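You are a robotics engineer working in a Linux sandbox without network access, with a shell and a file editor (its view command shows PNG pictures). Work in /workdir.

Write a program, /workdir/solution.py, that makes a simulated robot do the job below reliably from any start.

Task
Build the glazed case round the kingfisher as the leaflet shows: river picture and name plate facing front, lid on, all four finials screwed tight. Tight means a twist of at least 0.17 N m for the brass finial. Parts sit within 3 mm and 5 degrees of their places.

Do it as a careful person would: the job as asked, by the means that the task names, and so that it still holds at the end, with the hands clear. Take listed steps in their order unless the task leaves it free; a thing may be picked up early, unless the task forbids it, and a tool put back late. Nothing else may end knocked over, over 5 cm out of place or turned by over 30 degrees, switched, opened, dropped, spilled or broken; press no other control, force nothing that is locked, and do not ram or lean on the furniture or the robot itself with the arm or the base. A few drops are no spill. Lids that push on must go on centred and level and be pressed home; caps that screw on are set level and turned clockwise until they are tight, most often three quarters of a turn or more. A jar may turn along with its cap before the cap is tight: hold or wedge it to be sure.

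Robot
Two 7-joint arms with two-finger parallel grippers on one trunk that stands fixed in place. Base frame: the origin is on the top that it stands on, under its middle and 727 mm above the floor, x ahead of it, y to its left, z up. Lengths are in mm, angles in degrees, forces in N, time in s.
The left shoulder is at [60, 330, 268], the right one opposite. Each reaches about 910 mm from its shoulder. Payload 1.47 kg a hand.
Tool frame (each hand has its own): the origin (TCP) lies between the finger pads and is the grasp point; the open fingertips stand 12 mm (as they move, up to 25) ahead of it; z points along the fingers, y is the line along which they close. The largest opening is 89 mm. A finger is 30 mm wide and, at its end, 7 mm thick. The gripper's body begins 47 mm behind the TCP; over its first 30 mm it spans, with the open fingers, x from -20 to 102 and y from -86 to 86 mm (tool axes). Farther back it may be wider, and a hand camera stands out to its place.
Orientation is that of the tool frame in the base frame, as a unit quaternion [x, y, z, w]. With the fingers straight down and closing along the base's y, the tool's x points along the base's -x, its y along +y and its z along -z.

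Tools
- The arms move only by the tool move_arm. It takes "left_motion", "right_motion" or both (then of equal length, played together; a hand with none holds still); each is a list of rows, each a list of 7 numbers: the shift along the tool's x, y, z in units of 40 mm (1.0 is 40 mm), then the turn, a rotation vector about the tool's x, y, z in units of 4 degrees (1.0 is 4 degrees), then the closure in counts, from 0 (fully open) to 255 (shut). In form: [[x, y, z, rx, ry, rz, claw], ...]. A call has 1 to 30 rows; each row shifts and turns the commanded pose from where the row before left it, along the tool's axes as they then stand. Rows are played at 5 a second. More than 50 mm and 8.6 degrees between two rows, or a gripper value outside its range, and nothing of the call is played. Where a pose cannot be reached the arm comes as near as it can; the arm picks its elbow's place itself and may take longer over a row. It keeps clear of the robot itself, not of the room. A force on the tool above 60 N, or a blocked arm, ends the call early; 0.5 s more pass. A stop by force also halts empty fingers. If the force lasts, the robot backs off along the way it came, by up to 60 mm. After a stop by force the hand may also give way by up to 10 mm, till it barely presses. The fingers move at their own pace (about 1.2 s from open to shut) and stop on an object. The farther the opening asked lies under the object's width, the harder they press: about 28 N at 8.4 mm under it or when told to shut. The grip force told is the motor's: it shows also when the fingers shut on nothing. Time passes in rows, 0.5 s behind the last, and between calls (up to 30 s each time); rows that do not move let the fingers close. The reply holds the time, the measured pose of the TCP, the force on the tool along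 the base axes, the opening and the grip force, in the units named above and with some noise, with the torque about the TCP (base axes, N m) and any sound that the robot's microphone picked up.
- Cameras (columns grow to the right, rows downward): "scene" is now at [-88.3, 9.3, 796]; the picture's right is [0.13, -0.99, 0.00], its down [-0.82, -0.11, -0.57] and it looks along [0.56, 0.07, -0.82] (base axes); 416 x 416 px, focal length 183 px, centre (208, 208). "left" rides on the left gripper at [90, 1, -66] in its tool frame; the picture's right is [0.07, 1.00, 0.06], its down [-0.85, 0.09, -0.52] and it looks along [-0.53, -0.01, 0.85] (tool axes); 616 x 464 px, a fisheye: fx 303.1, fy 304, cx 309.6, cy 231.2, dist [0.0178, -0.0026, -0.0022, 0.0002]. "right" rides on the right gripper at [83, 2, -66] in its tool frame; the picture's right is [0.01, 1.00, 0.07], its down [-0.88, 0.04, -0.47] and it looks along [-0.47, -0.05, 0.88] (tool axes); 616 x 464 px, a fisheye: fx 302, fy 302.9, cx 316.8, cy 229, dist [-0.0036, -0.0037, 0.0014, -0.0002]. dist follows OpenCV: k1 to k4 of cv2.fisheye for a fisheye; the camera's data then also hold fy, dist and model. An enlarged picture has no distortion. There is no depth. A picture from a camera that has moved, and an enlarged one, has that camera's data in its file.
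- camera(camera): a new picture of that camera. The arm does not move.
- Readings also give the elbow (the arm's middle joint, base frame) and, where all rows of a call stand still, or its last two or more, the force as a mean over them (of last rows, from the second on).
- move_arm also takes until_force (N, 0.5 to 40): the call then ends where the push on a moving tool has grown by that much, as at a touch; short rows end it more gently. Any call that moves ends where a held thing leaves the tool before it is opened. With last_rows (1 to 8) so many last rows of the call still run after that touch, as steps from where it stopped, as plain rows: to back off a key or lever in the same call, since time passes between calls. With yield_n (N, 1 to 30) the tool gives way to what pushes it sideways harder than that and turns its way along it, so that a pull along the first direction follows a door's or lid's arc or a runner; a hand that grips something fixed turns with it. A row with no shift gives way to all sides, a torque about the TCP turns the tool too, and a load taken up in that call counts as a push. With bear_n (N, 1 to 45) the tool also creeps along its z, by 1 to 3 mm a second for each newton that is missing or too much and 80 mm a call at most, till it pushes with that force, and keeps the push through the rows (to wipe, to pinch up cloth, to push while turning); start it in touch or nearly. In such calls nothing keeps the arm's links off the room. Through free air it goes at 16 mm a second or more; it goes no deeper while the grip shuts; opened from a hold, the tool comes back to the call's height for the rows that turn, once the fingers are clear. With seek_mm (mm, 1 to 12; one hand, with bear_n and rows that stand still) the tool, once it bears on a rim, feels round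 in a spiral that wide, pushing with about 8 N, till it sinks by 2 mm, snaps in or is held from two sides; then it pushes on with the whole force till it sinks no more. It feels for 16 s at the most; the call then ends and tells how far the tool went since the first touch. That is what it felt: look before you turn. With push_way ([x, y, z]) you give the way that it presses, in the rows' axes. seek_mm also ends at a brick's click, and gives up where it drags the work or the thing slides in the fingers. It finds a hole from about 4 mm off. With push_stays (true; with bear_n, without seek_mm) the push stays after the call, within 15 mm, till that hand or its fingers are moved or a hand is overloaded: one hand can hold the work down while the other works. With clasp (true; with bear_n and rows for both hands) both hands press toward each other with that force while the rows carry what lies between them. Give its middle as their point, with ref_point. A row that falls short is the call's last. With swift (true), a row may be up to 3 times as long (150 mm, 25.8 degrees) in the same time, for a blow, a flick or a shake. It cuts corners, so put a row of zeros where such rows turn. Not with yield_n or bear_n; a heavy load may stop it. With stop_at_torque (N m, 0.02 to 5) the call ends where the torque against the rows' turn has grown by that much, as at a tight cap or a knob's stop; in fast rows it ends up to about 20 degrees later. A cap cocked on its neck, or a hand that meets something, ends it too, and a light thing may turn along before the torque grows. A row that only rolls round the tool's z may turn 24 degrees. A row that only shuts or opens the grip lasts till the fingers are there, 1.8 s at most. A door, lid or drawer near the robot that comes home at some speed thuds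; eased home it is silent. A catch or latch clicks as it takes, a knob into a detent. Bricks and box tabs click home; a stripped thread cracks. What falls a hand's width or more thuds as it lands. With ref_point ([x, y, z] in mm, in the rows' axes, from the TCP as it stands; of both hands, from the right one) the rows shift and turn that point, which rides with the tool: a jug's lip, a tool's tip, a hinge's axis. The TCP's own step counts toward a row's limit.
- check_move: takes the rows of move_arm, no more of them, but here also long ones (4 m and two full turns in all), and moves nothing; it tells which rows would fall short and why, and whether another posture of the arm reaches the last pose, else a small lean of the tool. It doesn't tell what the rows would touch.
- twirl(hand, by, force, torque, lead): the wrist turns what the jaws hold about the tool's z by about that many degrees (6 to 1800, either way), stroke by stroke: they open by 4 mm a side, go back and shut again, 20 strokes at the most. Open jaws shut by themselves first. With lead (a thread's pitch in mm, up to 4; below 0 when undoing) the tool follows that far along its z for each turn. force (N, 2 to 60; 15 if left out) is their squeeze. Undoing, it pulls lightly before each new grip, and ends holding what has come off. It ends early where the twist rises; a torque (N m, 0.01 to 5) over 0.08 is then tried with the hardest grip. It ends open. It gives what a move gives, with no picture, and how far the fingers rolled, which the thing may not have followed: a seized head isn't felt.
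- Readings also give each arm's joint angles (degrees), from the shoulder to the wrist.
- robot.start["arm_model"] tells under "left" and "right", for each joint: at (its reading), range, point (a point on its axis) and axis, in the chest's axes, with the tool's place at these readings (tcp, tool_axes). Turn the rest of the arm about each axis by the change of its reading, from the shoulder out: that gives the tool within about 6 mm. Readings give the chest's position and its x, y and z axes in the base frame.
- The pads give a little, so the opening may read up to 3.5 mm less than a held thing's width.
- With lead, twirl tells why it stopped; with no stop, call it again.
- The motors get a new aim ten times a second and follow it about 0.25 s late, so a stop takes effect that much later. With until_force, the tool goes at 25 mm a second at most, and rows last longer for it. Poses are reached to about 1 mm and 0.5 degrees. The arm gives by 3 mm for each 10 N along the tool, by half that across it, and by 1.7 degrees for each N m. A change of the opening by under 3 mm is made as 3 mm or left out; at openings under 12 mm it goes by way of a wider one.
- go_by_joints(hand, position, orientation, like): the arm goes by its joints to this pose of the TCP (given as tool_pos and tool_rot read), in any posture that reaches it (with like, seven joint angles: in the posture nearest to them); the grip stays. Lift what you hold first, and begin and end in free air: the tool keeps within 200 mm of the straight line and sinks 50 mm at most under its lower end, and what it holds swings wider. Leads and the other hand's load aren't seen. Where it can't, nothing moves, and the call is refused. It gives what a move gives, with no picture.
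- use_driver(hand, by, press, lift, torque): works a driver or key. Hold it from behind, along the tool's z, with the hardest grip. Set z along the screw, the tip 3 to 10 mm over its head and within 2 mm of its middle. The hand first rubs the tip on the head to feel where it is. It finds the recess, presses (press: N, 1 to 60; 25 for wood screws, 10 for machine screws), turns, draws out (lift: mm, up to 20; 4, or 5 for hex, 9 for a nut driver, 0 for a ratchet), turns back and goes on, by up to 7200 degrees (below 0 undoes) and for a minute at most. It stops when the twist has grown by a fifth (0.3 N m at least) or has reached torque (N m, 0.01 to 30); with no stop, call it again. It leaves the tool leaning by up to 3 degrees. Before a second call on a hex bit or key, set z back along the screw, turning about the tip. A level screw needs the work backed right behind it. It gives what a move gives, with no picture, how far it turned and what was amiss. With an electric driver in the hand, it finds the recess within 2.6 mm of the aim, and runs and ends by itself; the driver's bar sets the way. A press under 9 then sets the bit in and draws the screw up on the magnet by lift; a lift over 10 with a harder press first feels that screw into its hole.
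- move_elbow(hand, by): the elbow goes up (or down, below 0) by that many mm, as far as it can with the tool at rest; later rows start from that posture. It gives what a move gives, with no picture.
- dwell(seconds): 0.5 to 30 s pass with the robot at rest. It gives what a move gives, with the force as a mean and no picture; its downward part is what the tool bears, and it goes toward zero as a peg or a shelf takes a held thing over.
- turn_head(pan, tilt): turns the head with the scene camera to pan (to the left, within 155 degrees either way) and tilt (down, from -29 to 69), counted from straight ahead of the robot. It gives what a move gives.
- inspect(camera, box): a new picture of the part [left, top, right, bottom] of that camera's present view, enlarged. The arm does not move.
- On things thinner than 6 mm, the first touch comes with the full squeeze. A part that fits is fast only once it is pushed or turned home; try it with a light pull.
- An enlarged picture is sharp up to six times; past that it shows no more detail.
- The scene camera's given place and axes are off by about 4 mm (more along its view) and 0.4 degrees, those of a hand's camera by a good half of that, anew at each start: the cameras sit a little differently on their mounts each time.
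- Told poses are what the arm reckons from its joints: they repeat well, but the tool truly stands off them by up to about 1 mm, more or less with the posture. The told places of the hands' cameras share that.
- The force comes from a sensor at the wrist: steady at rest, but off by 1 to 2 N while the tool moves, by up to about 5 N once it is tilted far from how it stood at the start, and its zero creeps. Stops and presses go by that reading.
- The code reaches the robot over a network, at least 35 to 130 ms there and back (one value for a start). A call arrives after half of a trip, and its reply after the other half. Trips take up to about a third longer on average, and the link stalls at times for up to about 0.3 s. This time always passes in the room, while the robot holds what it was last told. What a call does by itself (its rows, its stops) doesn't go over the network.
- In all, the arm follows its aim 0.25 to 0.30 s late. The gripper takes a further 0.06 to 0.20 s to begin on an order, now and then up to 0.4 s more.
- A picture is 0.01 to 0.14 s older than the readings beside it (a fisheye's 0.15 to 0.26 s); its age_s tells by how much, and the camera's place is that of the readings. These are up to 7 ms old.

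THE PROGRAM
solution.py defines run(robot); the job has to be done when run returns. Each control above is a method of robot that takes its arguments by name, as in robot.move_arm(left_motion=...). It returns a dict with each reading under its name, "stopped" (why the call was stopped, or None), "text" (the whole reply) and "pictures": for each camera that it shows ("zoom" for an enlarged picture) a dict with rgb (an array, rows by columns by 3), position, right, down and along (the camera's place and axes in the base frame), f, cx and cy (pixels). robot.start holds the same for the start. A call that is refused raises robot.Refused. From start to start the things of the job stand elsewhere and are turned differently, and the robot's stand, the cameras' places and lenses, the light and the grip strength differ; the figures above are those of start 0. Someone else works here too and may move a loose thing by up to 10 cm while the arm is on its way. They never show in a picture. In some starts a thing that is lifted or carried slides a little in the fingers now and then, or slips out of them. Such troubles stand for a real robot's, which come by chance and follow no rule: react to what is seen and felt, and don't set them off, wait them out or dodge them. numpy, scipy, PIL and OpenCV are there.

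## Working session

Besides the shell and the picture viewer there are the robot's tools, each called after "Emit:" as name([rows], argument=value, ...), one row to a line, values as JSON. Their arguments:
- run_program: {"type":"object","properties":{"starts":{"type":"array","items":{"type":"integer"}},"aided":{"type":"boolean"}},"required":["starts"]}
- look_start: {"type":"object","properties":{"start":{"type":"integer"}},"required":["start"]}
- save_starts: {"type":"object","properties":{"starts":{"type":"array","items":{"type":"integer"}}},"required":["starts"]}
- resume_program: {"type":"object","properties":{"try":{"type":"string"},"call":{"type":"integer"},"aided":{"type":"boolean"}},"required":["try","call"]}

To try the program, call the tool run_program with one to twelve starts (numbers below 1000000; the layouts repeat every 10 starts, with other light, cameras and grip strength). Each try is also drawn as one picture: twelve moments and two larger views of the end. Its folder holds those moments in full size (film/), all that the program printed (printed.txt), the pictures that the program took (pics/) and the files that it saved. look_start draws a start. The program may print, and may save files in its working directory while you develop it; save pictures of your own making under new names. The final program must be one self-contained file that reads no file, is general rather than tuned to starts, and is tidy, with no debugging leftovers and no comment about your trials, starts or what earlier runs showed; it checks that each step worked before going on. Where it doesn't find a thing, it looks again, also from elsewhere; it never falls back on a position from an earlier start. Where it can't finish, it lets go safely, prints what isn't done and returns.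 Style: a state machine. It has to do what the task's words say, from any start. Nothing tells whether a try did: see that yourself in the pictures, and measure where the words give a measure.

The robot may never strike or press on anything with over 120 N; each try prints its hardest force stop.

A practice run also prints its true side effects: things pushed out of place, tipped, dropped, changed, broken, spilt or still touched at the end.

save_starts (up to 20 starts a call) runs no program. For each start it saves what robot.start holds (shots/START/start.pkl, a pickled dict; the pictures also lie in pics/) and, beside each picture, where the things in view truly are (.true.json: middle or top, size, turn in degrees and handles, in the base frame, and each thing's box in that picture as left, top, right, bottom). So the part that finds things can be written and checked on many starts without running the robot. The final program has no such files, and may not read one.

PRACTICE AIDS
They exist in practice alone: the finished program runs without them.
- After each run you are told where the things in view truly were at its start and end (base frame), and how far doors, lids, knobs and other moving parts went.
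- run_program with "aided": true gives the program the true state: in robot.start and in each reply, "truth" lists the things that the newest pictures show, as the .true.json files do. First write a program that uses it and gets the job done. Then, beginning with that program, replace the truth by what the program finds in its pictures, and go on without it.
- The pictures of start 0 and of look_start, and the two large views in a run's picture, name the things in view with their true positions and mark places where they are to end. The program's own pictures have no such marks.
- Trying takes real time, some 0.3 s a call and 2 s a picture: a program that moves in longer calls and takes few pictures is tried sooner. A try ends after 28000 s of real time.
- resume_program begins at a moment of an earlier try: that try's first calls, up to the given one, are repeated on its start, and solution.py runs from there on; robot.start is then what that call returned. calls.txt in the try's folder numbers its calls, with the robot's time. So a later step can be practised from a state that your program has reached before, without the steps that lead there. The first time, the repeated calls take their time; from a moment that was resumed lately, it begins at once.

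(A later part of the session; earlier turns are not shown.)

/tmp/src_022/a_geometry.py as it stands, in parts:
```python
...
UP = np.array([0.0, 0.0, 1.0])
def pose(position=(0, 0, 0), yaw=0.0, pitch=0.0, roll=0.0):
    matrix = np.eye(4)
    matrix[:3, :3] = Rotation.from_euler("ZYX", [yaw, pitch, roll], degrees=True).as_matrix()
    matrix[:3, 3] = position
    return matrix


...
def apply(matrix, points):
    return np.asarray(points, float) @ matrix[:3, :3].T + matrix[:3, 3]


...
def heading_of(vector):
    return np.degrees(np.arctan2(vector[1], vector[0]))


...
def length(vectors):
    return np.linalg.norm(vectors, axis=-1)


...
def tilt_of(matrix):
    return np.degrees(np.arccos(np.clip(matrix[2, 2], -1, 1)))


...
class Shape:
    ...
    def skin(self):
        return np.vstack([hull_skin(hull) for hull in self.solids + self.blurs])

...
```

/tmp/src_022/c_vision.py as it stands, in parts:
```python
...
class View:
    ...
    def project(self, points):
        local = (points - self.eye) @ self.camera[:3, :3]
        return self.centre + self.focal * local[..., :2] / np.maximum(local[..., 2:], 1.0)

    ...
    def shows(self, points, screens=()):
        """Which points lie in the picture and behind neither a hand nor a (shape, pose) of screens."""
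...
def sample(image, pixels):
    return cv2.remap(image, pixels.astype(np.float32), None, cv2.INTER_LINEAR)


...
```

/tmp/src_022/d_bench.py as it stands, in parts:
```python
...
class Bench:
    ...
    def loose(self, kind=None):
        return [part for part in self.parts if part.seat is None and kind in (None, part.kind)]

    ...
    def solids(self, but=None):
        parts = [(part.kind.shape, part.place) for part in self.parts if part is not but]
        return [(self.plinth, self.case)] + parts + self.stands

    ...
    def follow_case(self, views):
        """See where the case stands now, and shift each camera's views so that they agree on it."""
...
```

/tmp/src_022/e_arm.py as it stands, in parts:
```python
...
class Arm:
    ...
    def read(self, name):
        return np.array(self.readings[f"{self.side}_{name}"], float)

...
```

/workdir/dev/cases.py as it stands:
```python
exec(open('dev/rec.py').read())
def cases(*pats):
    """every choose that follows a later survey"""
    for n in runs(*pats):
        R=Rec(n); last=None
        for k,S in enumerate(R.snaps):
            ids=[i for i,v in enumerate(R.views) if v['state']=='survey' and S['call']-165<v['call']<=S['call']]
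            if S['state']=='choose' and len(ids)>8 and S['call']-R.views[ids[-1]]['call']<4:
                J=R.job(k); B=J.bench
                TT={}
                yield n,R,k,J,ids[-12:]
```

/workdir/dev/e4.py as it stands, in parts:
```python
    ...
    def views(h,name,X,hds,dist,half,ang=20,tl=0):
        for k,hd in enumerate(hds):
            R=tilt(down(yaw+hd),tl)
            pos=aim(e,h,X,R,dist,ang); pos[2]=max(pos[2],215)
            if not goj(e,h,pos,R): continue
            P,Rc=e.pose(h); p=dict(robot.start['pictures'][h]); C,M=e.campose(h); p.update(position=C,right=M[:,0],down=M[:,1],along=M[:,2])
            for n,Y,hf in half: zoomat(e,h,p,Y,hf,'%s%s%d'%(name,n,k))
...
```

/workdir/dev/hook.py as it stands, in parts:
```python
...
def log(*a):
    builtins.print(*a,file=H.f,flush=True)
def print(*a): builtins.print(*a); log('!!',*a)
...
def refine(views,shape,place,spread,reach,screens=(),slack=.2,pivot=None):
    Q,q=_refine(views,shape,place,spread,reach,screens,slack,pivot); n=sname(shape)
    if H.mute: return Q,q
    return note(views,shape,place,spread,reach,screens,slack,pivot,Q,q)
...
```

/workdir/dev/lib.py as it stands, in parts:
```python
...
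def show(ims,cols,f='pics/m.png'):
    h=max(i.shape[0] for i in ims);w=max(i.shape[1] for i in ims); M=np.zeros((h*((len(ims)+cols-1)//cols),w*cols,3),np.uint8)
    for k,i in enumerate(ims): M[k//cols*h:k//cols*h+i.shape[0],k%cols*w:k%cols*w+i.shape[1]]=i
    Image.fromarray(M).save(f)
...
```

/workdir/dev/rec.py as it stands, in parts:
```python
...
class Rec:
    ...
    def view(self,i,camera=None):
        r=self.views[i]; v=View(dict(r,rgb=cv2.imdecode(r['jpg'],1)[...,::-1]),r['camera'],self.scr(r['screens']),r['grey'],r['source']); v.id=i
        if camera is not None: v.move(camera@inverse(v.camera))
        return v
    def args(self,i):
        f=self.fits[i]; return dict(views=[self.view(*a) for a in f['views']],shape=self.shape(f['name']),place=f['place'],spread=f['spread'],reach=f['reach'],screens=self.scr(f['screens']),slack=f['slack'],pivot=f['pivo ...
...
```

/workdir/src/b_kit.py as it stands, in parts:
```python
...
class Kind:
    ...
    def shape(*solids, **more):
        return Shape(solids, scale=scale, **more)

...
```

View /workdir/pics/m.png

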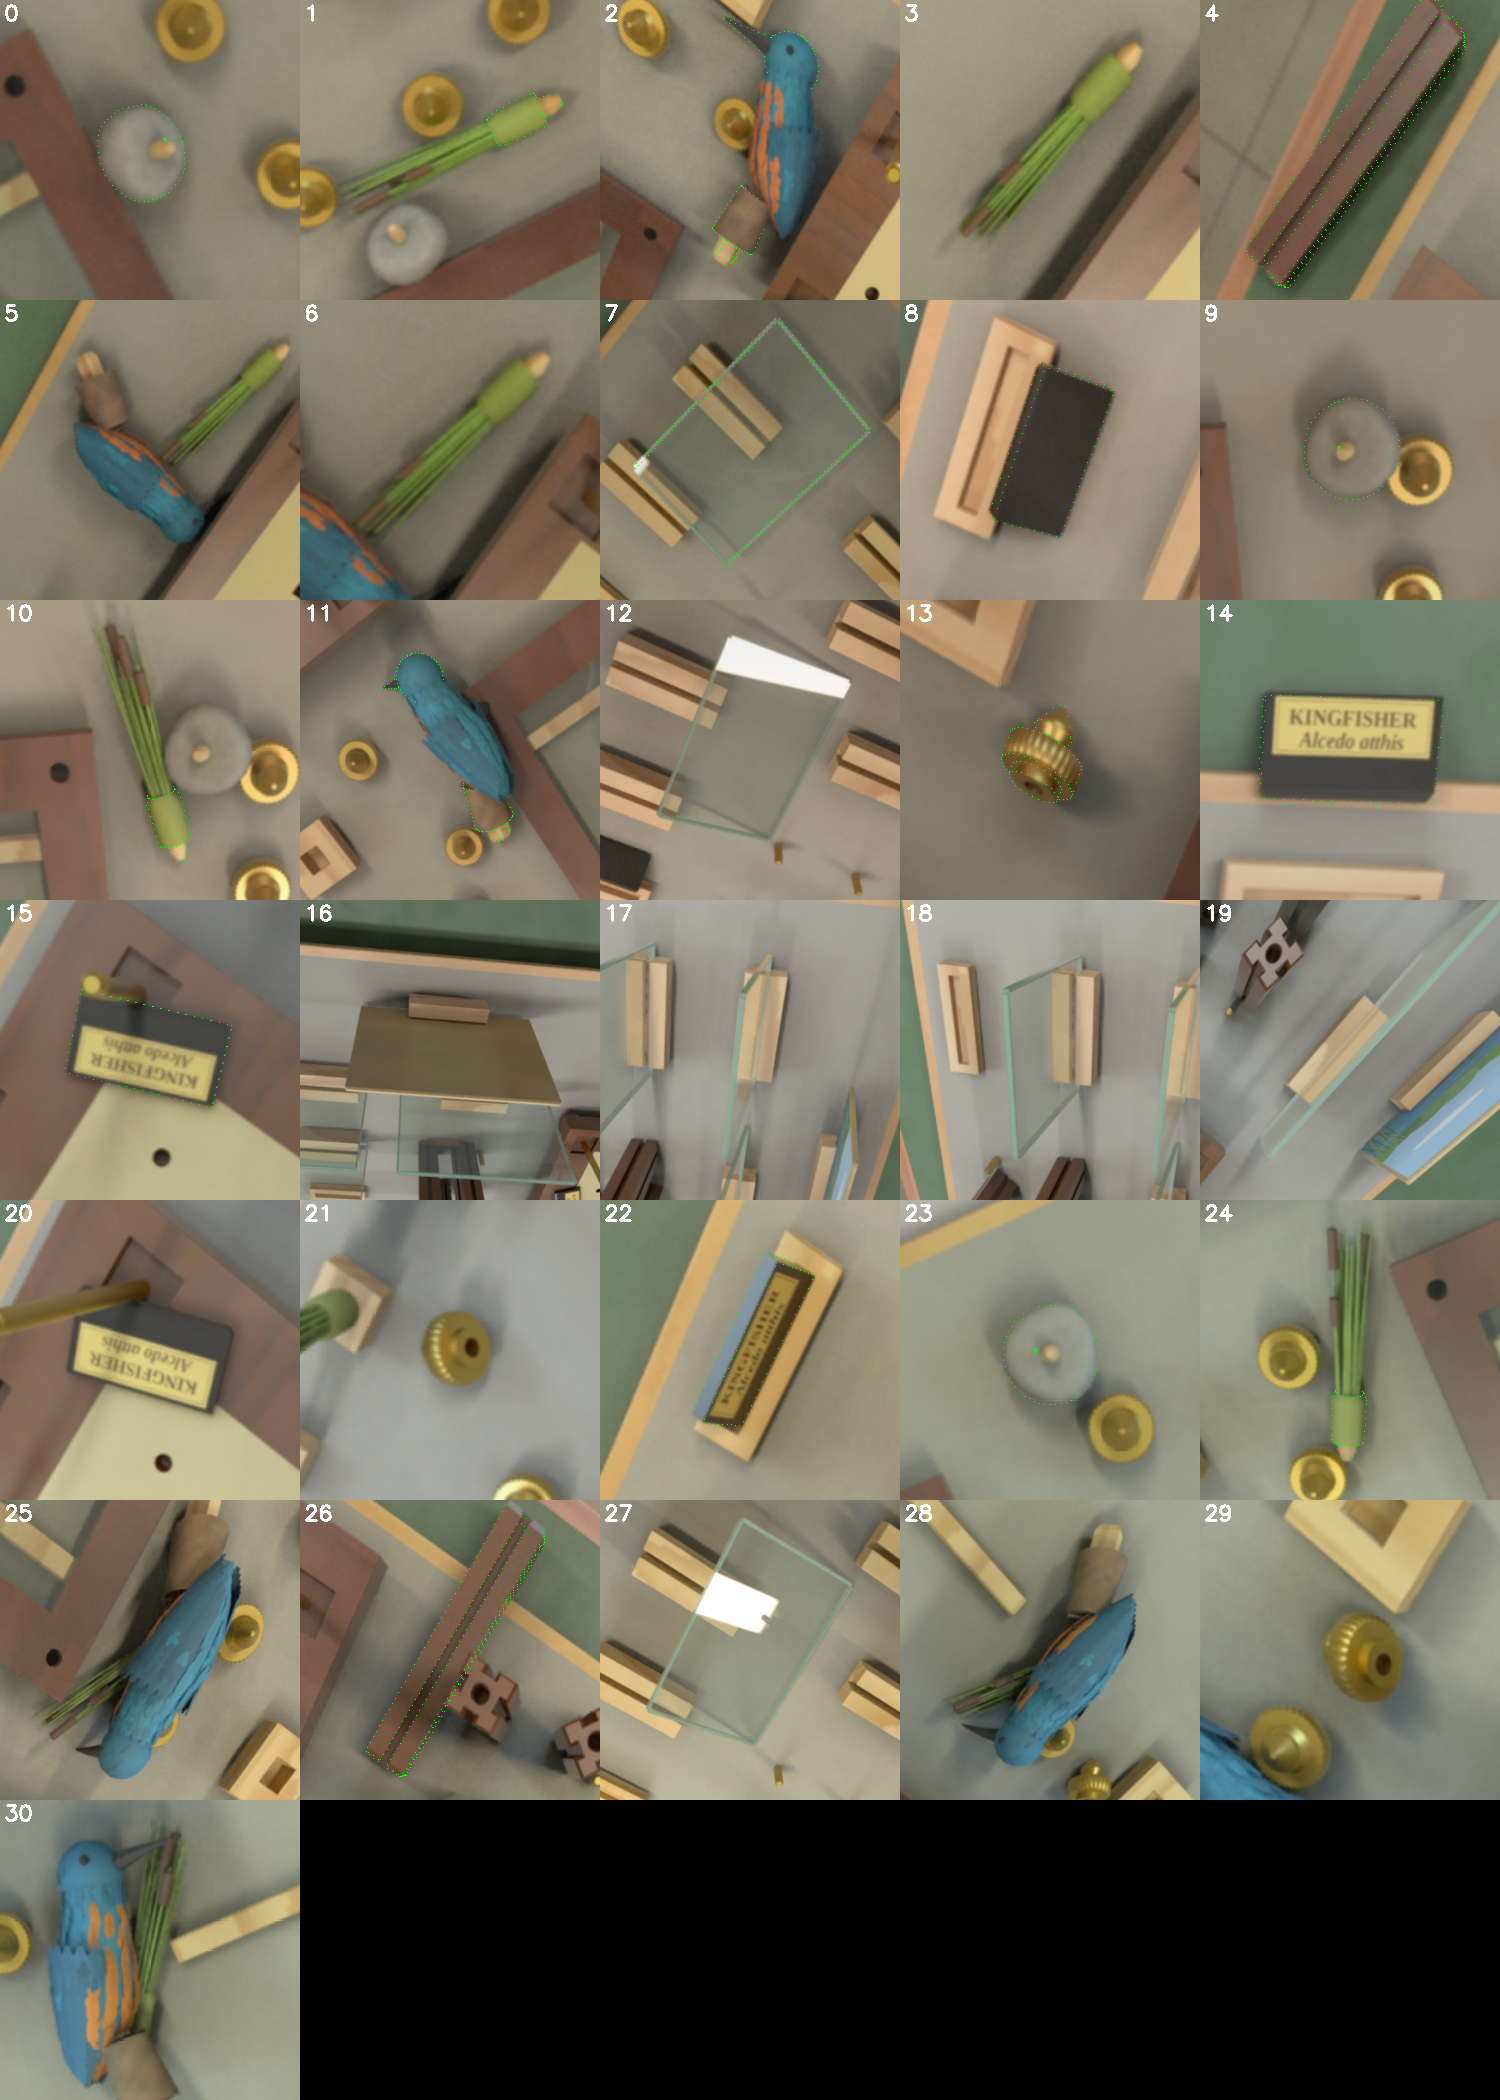

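```bash
cd /workdir && awk '/HAND_OVER name/{f=1} /RECOVER/{f=0} f' runs/023_start60/log.txt | cut -c1-170; awk '/PICK kingfisher/{n++} n>=2&&n<4' runs/023_start46/log.txt | grep -v "fit\|^   \[" | head -42 | cut -c1-150; awk '/DROP finial/{n++} n>=1' runs/023_start7/log.txt | grep -v "fit" | head -24 | cut -c1-150; cat > /tmp/a.py <<'E'
exec(open('dev/rec.py').read())
for n in('023_start46','023_start7'):
    R=Rec(n)
    print([(c,t['centre'],t['tilt']) for c,t in R.truth if t['name']=='grooved pillar' and 94<t['centre'][2]<99 and t['tilt']>5])
R=Rec('023_start60'); print([(c,t['centre'],t['tilt']) for c,t in R.truth if 'plate' in t['name'] and 330<c<400])
R=Rec('023_start46'); print([(c,t['centre'],t['tilt']) for c,t in R.truth if 'reed' in t['name'] and 1040<c<1100])
E
python /tmp/a.py
```

```text
HAND_OVER name plate #323 t 290 real 510
    #324 r move P [-335.2 -110.4  320.1] F [ 0.1 -0.1 -0.8] w 52.0  
    #326 l move P [272.4 326.  375.8] F [ 0.4  0.  -0.2] w 16.8  
  fit4 name plate v[38, 39] q 0.90 [ 0.3  0.4 -0.2] [-0.2  0.1  0. ]
    #332 l move P [ 74.  147.3 383.7] F [0.8 0.  1.1] w 16.8 6 
  fit5 name plate v[40, 41] q 0.95 [-0.1  0.2 -0.1] [0.1 0.5 0. ]
    #336 l move P [ 61.7 143.5 376.7] F [ 0.5 -0.1  1.1] w 16.8 6 
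    #337 l move P [ 32.  135.4 359.1] F [0.2 0.2 0.9] w 16.8 6 
    #338 l move P [ 32.1 135.5 359.1] F [0.3 0.  1.2] w 4.8  
    #339 r move P [ -2.7 114.5 358.7] F [ 0.3 -0.5 -0.6] w 64.0  
    #340 r move P [-66.   42.8 412.8] F [ 0.1 -0.1 -0.7] w 64.0  
CARRY name plate #341 t 316 real 550
    #342 l go_b P [  0.6 -68.1 289.7] F [ 0.2  0.1 -0.1] w 0.0  heard: thud | stopped (left hand): the held thing left the tool; the commanded pose is now the measured on
!! carry: the part slipped out of the fingers
PICK kingfisher #1226 t 957 real 1864
    #1227 r move P [131.   71.   45.4] F [ 0.   1.2 -0.3] w 22.8 6 
    #1228 r move P [131.7  71.   45.8] F [0.  1.2 0. ] w 22.8  
    #1229 r move P [131.7  71.   45.8] F [0.  1.2 0. ] w 0.0  
    #1230 r move P [131.7  71.   45.7] F [ 0.1  1.1 -0.1] w 22.8  
!! pick: the fingers missed the kingfisher
RECOVER kingfisher #1230 t 962 real 1876
    #1231 r move P [132.   71.5  66. ] F [ 0.   1.  -0.2] w 22.8  
WAKE  #1231 t 964 real 1877
    #1232 r move P [127.8  71.1 318.2] F [-0.1  1.3 -0.3] w 22.8  
SURVEY  #1233 t 969 real 1882
CHOOSE  #1380 t 1042 real 2138
  plan right kingfisher lean 119 room 0.4 15.6 [11.1  0.  35.3] RELAY
APPROACH kingfisher #1380 t 1042 real 2139
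    #1384 r move P [124.7  68.5  72.4] F [-0.4  1.5 -1. ] w 22.8  
    #1387 r move P [126.   69.4  72.1] F [ 0.   1.5 -0.6] w 22.8  
PICK kingfisher #1387 t 1080 real 2167
    #1388 r move P [126.3  69.4  36.7] F [ 0.6  2.1 -0.5] w 22.8 6 
    #1389 r move P [125.5  68.8  36.8] F [-0.2  1.2 -0.7] w 12.5  
LIFT kingfisher #1389 t 1083 real 2173
    #1390 r move P [125.6  68.7  61.9] F [ 0.   1.4 -1.2] w 11.9  
HAND_OVER kingfisher #1390 t 1085 real 2176
    #1391 r move P [126.3  68.8 319.8] F [-0.3  1.7 -0.9] w 11.9  
    #1400 l move P [ 14.6 227.6 399.7] F [-1.4 -3.1 -1.9] w 41.6 6 
    #1404 l move P [ 15.6 215.1 392.7] F [-1.3 -2.7 -1.7] w 41.6 6 
    #1405 l move P [ 15.1 184.5 375.2] F [-1.4 -3.  -1.6] w 41.6 6 
    #1406 l move P [ 15.  184.6 375.2] F [-1.5 -2.5 -1.8] w 30.4  
    #1407 r move P [ -7.5  99.  340.5] F [-0.9  2.1  0.1] w 23.1  
    #1408 r move P [-35.3   8.4 395.4] F [-0.9  2.3  0.1] w 23.1  
CARRY kingfisher #1411 t 1115 real 2218
!! carry: go_by_joints was refused: it found no way there; nothing moved
RECOVER kingfisher #1414 t 1115 real 2220
!! recover: go_by_joints was refused: it found no way there; nothing moved
GIVE_UP kingfisher #1417 t 1115 real 2221
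WAKE kingfisher #1420 t 1115 real 2222
!! Not done: kingfisher x 1, pillar x 4, backdrop x 1, wide pane x 1, narrow pane x 2, lid x 1, finial x 4
    #1424 l move P [ 15.  184.5 375.1] F [-1.4 -2.6 -1.5] w 39.6  heard: thud
    #1425 r move P [-313.9 -308.   375.9] F [-0.2  1.5 -0.4] w 39.9  
CHOOSE  #1425 t 1118 real 2227
  plan right pillar lean 0 room 20.0 13.2 [78.9 48.3 31. ] 
APPROACH pillar #1425 t 1118 real 2228
    #1427 r move P [-313.9 -308.1  375.9] F [-0.3  1.3 -0.4] w 32.0  
!! carry: DROP finial 0.87 #2871
RECOVER finial #2871 t 2394 real 4226
    #2872 l move P [277.  -14.3 278.2] F [ 0.4 -0.6 -0.6] w 35.3  
WAKE  #2872 t 2395 real 4227
    #2873 l move P [277.5 -14.5 314.7] F [ 0.8 -0.4 -1.4] w 35.3  
SURVEY  #2874 t 2398 real 4230
   [('fin', 223, -5, 0, 1), ('kin', 244, 38, 11, 71), ('fin', 174, 8, 0, 2), ('fin', 378, 32, 14, 119)]
CHOOSE  #3021 t 2480 real 4388
  plan left finial lean 24 room 0.4 15.4 [ 78.8 -48.2 162.7] 
APPROACH finial #3021 t 2480 real 4392
    #3025 l move P [224.8 -10.   68.8] F [ 1.4  0.1 -0.4] w 35.3  
    #3028 l move P [225.5 -10.5  68.7] F [ 1.6  0.1 -0.7] w 35.3  
PICK finial #3028 t 2500 real 4409
    #3029 l move P [224.7 -10.3  30.2] F [ 1.5 -0.2 -0.7] w 35.3 6 
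    #3030 l move P [224.8 -10.3  30.3] F [ 1.5  0.2 -0.7] w 23.5  
LIFT finial #3030 t 2503 real 4417
    #3031 l move P [225.  -10.1  55. ] F [ 1.7 -0.1 -1.3] w 23.5  
CARRY finial #3031 t 2504 real 4422
    #3032 l move P [224.3  -8.7 289.7] F [ 1.2  0.  -0.8] w 0.0  heard: thud | stopped in row 8 (left hand): the held thing left the tool; the command
!! carry: the part slipped out of the fingers
RECOVER finial #3032 t 2507 real 4429
WAKE  #3032 t 2507 real 4429
    #3033 l move P [222.9  -6.2 315.9] F [ 0.9 -0.4 -0.9] w 0.0  
SURVEY  #3034 t 2510 real 4435
[]
[]
[(339, [415.0, 114.0, 348.0], 60), (342, [512.0, -40.0, 39.0], 90)]
[(1041, [464.0, 44.0, 76.0], 0), (1068, [404.0, 75.0, 35.0], 114), (1069, [408.0, 100.0, 9.0], 89)]
```

```bash
cd /workdir && cat > /tmp/a.py <<'E'
exec(open('dev/rec.py').read())
ims=[]
for n in('023_start46','023_start7'):
    R=Rec(n)
    I=[i for i,f in enumerate(R.fits) if f['name']=='pillar' and f['state']=='hand_over']
    a=R.args(I[0]-1); v=a['views'][0]; Q=R.fits[I[0]-1]['Q']; sh=a['shape']
    for Qk in[Q@pose(yaw=90*k) for k in range(4)]:
        if Qk[2,0]>.7:
            g=np.array([[(10.2,y,z) for z in np.arange(-8,134,.12)] for y in np.arange(-14,14,.12)]); ims.append(np.clip(sample(v.image,v.project(apply(Qk,g)))*400,0,255).astype(np.uint8))
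    for j in(I[0]-1,I[0],I[1]):
        a=R.args(j); Q=R.fits[j]['Q']; F=Q@pose(sh.middle,0,180)@pose(-sh.middle)
        print([round(refine(a['views'],sh,P,[.5]*6,1.9,a['screens'])[1],3) for P in(Q,F)])
    c0=R.views[R.fits[I[0]]['views'][0][0]]['call']
    print([(c,t['tilt']) for c,t in R.truth if t['name']=='grooved pillar' and c0-10<c<c0+30],tilt_of(Q))
show(ims,1)
E
python /tmp/a.py
```

```text
[np.float64(0.808), np.float64(0.808)]
[np.float64(0.754), np.float64(0.754)]
[np.float64(0.716), np.float64(0.738)]
[(1883, 90), (1884, 94), (1885, 51), (1902, 0), (1903, 0), (1910, 0), (1915, 0), (1917, 0), (1918, 0)] 51.3987681752106
[np.float64(0.924), np.float64(0.917)]
[np.float64(0.797), np.float64(0.782)]
[np.float64(0.8), np.float64(0.789)]
[(2158, 90), (2159, 90), (2160, 34), (2161, 34), (2174, 34), (2177, 0), (2178, 0), (2184, 0), (2189, 0), (2190, 0), (2191, 0), (2192, 0)] 34.344784357528106
```

View /workdir/pics/m.png

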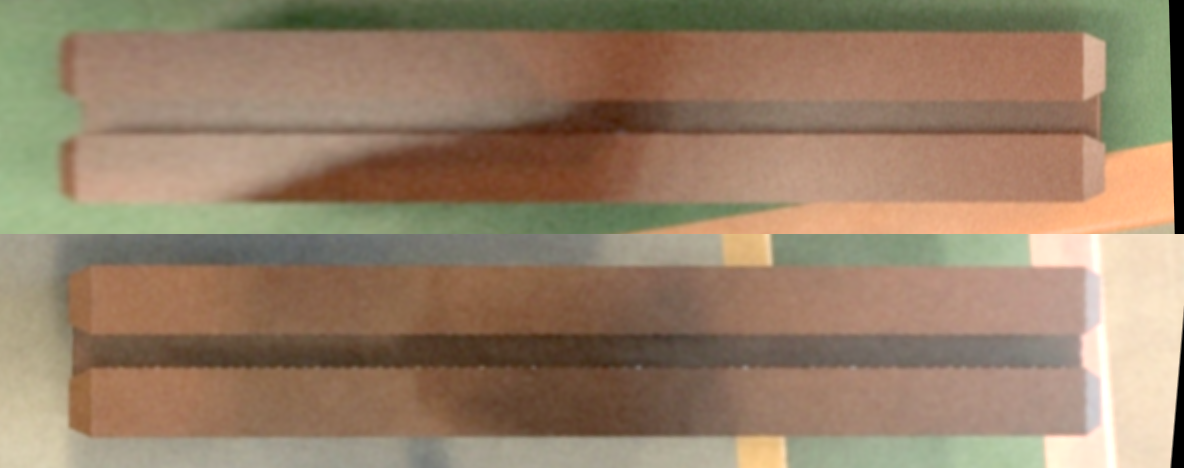

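```bash
cd /workdir && cat > /tmp/a.py <<'E'
exec(open('dev/cases.py').read())
S=collections.defaultdict(list)
for n,R,k,J,ids in cases('022','023_start46','023_start7','023_start58'):
    B=J.bench; V=[R.view(i) for i in ids[-4:]]; B.follow_case(V)
    for K in B.kinds:
        for seat in K.seats:
            p=[p for p in B.parts if p.kind is K and p.seat is not None and length((p.seat-seat)[:2,3])<1]
            if not p and K.name not in('name plate','pebble','reed tuft','kingfisher'): continue
            P=p[0].place if p else B.case@seat
            Q,q=refine(V,K.shape,P,(1.5,1.5,1,1,1,2),3,B.solids(p[0] if p else None),K.slack+.15)
            shown=np.mean([v.shows(apply(P,K.shape.skin[::5]),B.solids(p[0] if p else None)) for v in V])
            S[K.name,bool(p)].append((round(float(q),2),round(float(shown),1)))
for k,v in S.items(): print(k,len(v),'nan',sum(np.isnan(x[0]) for x in v),sorted([x for x in v if x[0]==x[0]],reverse=not k[1])[:9])
E
time python /tmp/a.py & cat > /tmp/b.py <<'E'
exec(open('dev/cases.py').read())
for n,R,k,J,ids in cases('023_start46','023_start7','023_start58'):
    if (n[4:],k) in(('start46',6),('start58',9),('start7',6)):
        B=J.bench; K=R.K['pebble']; p=B.loose(K)[0]; V=[R.view(i) for i in ids[:4]]; c=apply(p.place,UP*9*B.scale)
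        ways=[pose(c,yaw,tilt) for tilt in range(100,181,8) for yaw in range(0,360,10)]
        pegs=np.array([apply(w,-14*UP) for w in ways])
        T=np.array([(lambda l:l[:,::2]-l[:,1:2]-v.grey)(np.log(sample(v.image,v.project(pegs)[None])[0]+.01)) for v in V])
        o=(T[...,0]-T[...,1]).mean(0); j=o.argmax(); print(n,tilt_of(ways[j]),heading_of(ways[j][:,2]),T[:,j].round(2).tolist(),np.median(T,(0,1)),(o>.8*o.max()).sum())
E
python /tmp/b.py; wait
```

```text
023_start46 148.0 119.99999999999999 [[0.16, -0.31], [0.16, -0.31], [0.16, -0.33], [0.16, -0.31]] [-0.    0.01] 9
023_start7 172.0 50.0 [[0.15, -0.27], [0.12, -0.21], [0.14, -0.25], [0.14, -0.26]] [ 0.03 -0.02] 60
023_start58 164.00000000000006 -80.00000000000003 [[0.12, -0.21], [0.14, -0.24], [0.14, -0.25], [0.13, -0.24]] [ 0.02 -0.03] 8
('name plate', True) 37 nan 0 [(0.79, 0.6), (0.8, 0.6), (0.8, 0.6), (0.8, 0.6), (0.81, 0.3), (0.81, 0.6), (0.81, 0.6), (0.82, 0.6), (0.83, 0.5)]
('pebble', True) 5 nan 2 [(0.62, 0.5), (0.81, 0.6), (0.9, 0.7)]
('reed tuft', False) 36 nan 3 [(0.12, 0.8), (0.11, 0.8), (0.11, 0.8), (0.11, 0.8), (0.11, 0.5), (0.1, 0.8), (0.09, 0.8), (0.09, 0.8), (0.09, 0.8)]
('kingfisher', False) 58 nan 8 [(0.22, 0.8), (0.22, 0.8), (0.2, 0.8), (0.19, 0.8), (0.19, 0.8), (0.18, 0.9), (0.18, 0.9), (0.17, 0.9), (0.17, 0.9)]
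('reed tuft', True) 26 nan 7 [(0.06, 0.5), (0.06, 0.7), (0.06, 0.8), (0.08, 0.5), (0.08, 0.8), (0.09, 0.8), (0.11, 0.7), (0.68, 0.4), (0.72, 0.7)]
('kingfisher', True) 4 nan 2 [(0.75, 0.7), (0.79, 0.9)]
('pillar', True) 98 nan 6 [(0.73, 0.6), (0.74, 0.6), (0.75, 0.8), (0.75, 0.9), (0.77, 0.6), (0.77, 0.6), (0.77, 0.8), (0.78, 0.6), (0.78, 0.8)]
('backdrop', True) 23 nan 10 [(0.67, 0.8), (0.73, 0.8), (0.74, 0.8), (0.74, 0.8), (0.75, 0.9), (0.77, 0.9), (0.77, 0.9), (0.77, 0.9), (0.85, 0.9)]
('wide pane', True) 23 nan 10 [(0.85, 0.8), (0.88, 0.9), (0.9, 0.7), (0.91, 0.8), (0.92, 0.9), (0.97, 0.8), (0.98, 0.8), (0.98, 0.9), (0.98, 0.9)]
('narrow pane', True) 25 nan 13 [(0.92, 0.7), (0.93, 0.6), (0.93, 0.8), (0.93, 0.8), (0.93, 0.8), (0.94, 0.6), (0.95, 0.6), (0.95, 0.6), (0.95, 0.7)]
('lid', True) 10 nan 0 [(0.89, 0.9), (0.89, 1.0), (0.9, 0.9), (0.9, 1.0), (0.91, 0.9), (0.91, 0.9), (0.91, 0.9), (0.93, 0.9), (0.93, 0.9)]
('finial', True) 16 nan 0 [(0.78, 1.0), (0.8, 1.0), (0.81, 0.9), (0.82, 1.0), (0.82, 1.0), (0.82, 1.0), (0.83, 0.9), (0.83, 0.9), (0.83, 1.0)]
('name plate', False) 25 nan 0 [(0.9, 0.1), (0.75, 0.2), (0.49, 0.3), (0.48, 0.6), (0.45, 0.6), (0.45, 0.6), (0.45, 0.6), (0.44, 0.6), (0.43, 0.6)]
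('pebble', False) 57 nan 8 [(0.12, 0.8), (0.12, 0.8), (0.11, 0.7), (0.11, 0.7), (0.1, 0.8), (0.1, 0.8), (0.1, 0.7), (0.1, 0.6), (0.09, 0.7)]
real	1m7.529s
user	1m22.599s
sys	0m2.871s
```

```bash
cd /workdir && grep -n "" runs/023_start46/calls.txt | sed -n '1391,1396p;1406,1428p' | cut -c1-260; awk '/Not done: kingfisher x 1/{n++} n>=1' runs/023_start46/log.txt | head -12 | cut -c1-150
```

```text
1391:1391 1087.4 s move_arm
1392:1392 1088.9 s go_by_joints
1393:1393 1090.4 s go_by_joints
1394:1394 1092.8 s go_by_joints
1395:1395 1097.0 s go_by_joints
1396:1396 1098.1 s dwell
1406:1406 1108.6 s move_arm
1407:1407 1109.6 s move_arm
1408:1408 1111.0 s move_arm
1409:1409 1112.7 s go_by_joints
1410:1410 1113.9 s go_by_joints
1411:1411 1115.1 s go_by_joints
1412:1412 1116.8 s move_arm
1413:1413 1118.0 s move_arm
1414:1414 1123.6 s go_by_joints
1415:1415 1124.6 s move_arm
1416:1416 1127.0 s go_by_joints
1417:1417 1128.2 s dwell
1418:1418 1128.2 s inspect
1419:1419 1129.9 s move_arm
1420:1420 1131.0 s dwell
1421:1421 1131.1 s inspect
1422:1422 1131.9 s move_arm
1423:1423 1134.4 s move_arm
1424:1424 1135.2 s move_arm
1425:1425 1136.6 s move_arm
1426:1426 1138.0 s move_arm
1427:1427 1139.6 s move_arm
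1428:1428 1140.7 s move_arm
!! Not done: kingfisher x 1, pillar x 4, backdrop x 1, wide pane x 1, narrow pane x 2, lid x 1, finial x 4
    #1424 l move P [ 15.  184.5 375.1] F [-1.4 -2.6 -1.5] w 39.6  heard: thud
    #1425 r move P [-313.9 -308.   375.9] F [-0.2  1.5 -0.4] w 39.9  
CHOOSE  #1425 t 1118 real 2227
  plan right pillar lean 0 room 20.0 13.2 [78.9 48.3 31. ] 
APPROACH pillar #1425 t 1118 real 2228
    #1427 r move P [-313.9 -308.1  375.9] F [-0.3  1.3 -0.4] w 32.0  
  fit44 pillar v[148] q 0.89 [ 0.1  0.2 -0. ] [-0.   0.1  0.1]
    #1431 r move P [-175.8  -69.3  163.9] F [-0.3  1.3 -0.2] w 32.0  
  fit45 pillar v[149] q 0.87 [-0.2 -0.   0. ] [-0. -0. -0.]
    #1434 r move P [-175.8  -69.3  164.3] F [-0.4  1.2 -0.3] w 32.0  
PICK pillar #1434 t 1132 real 2241
```

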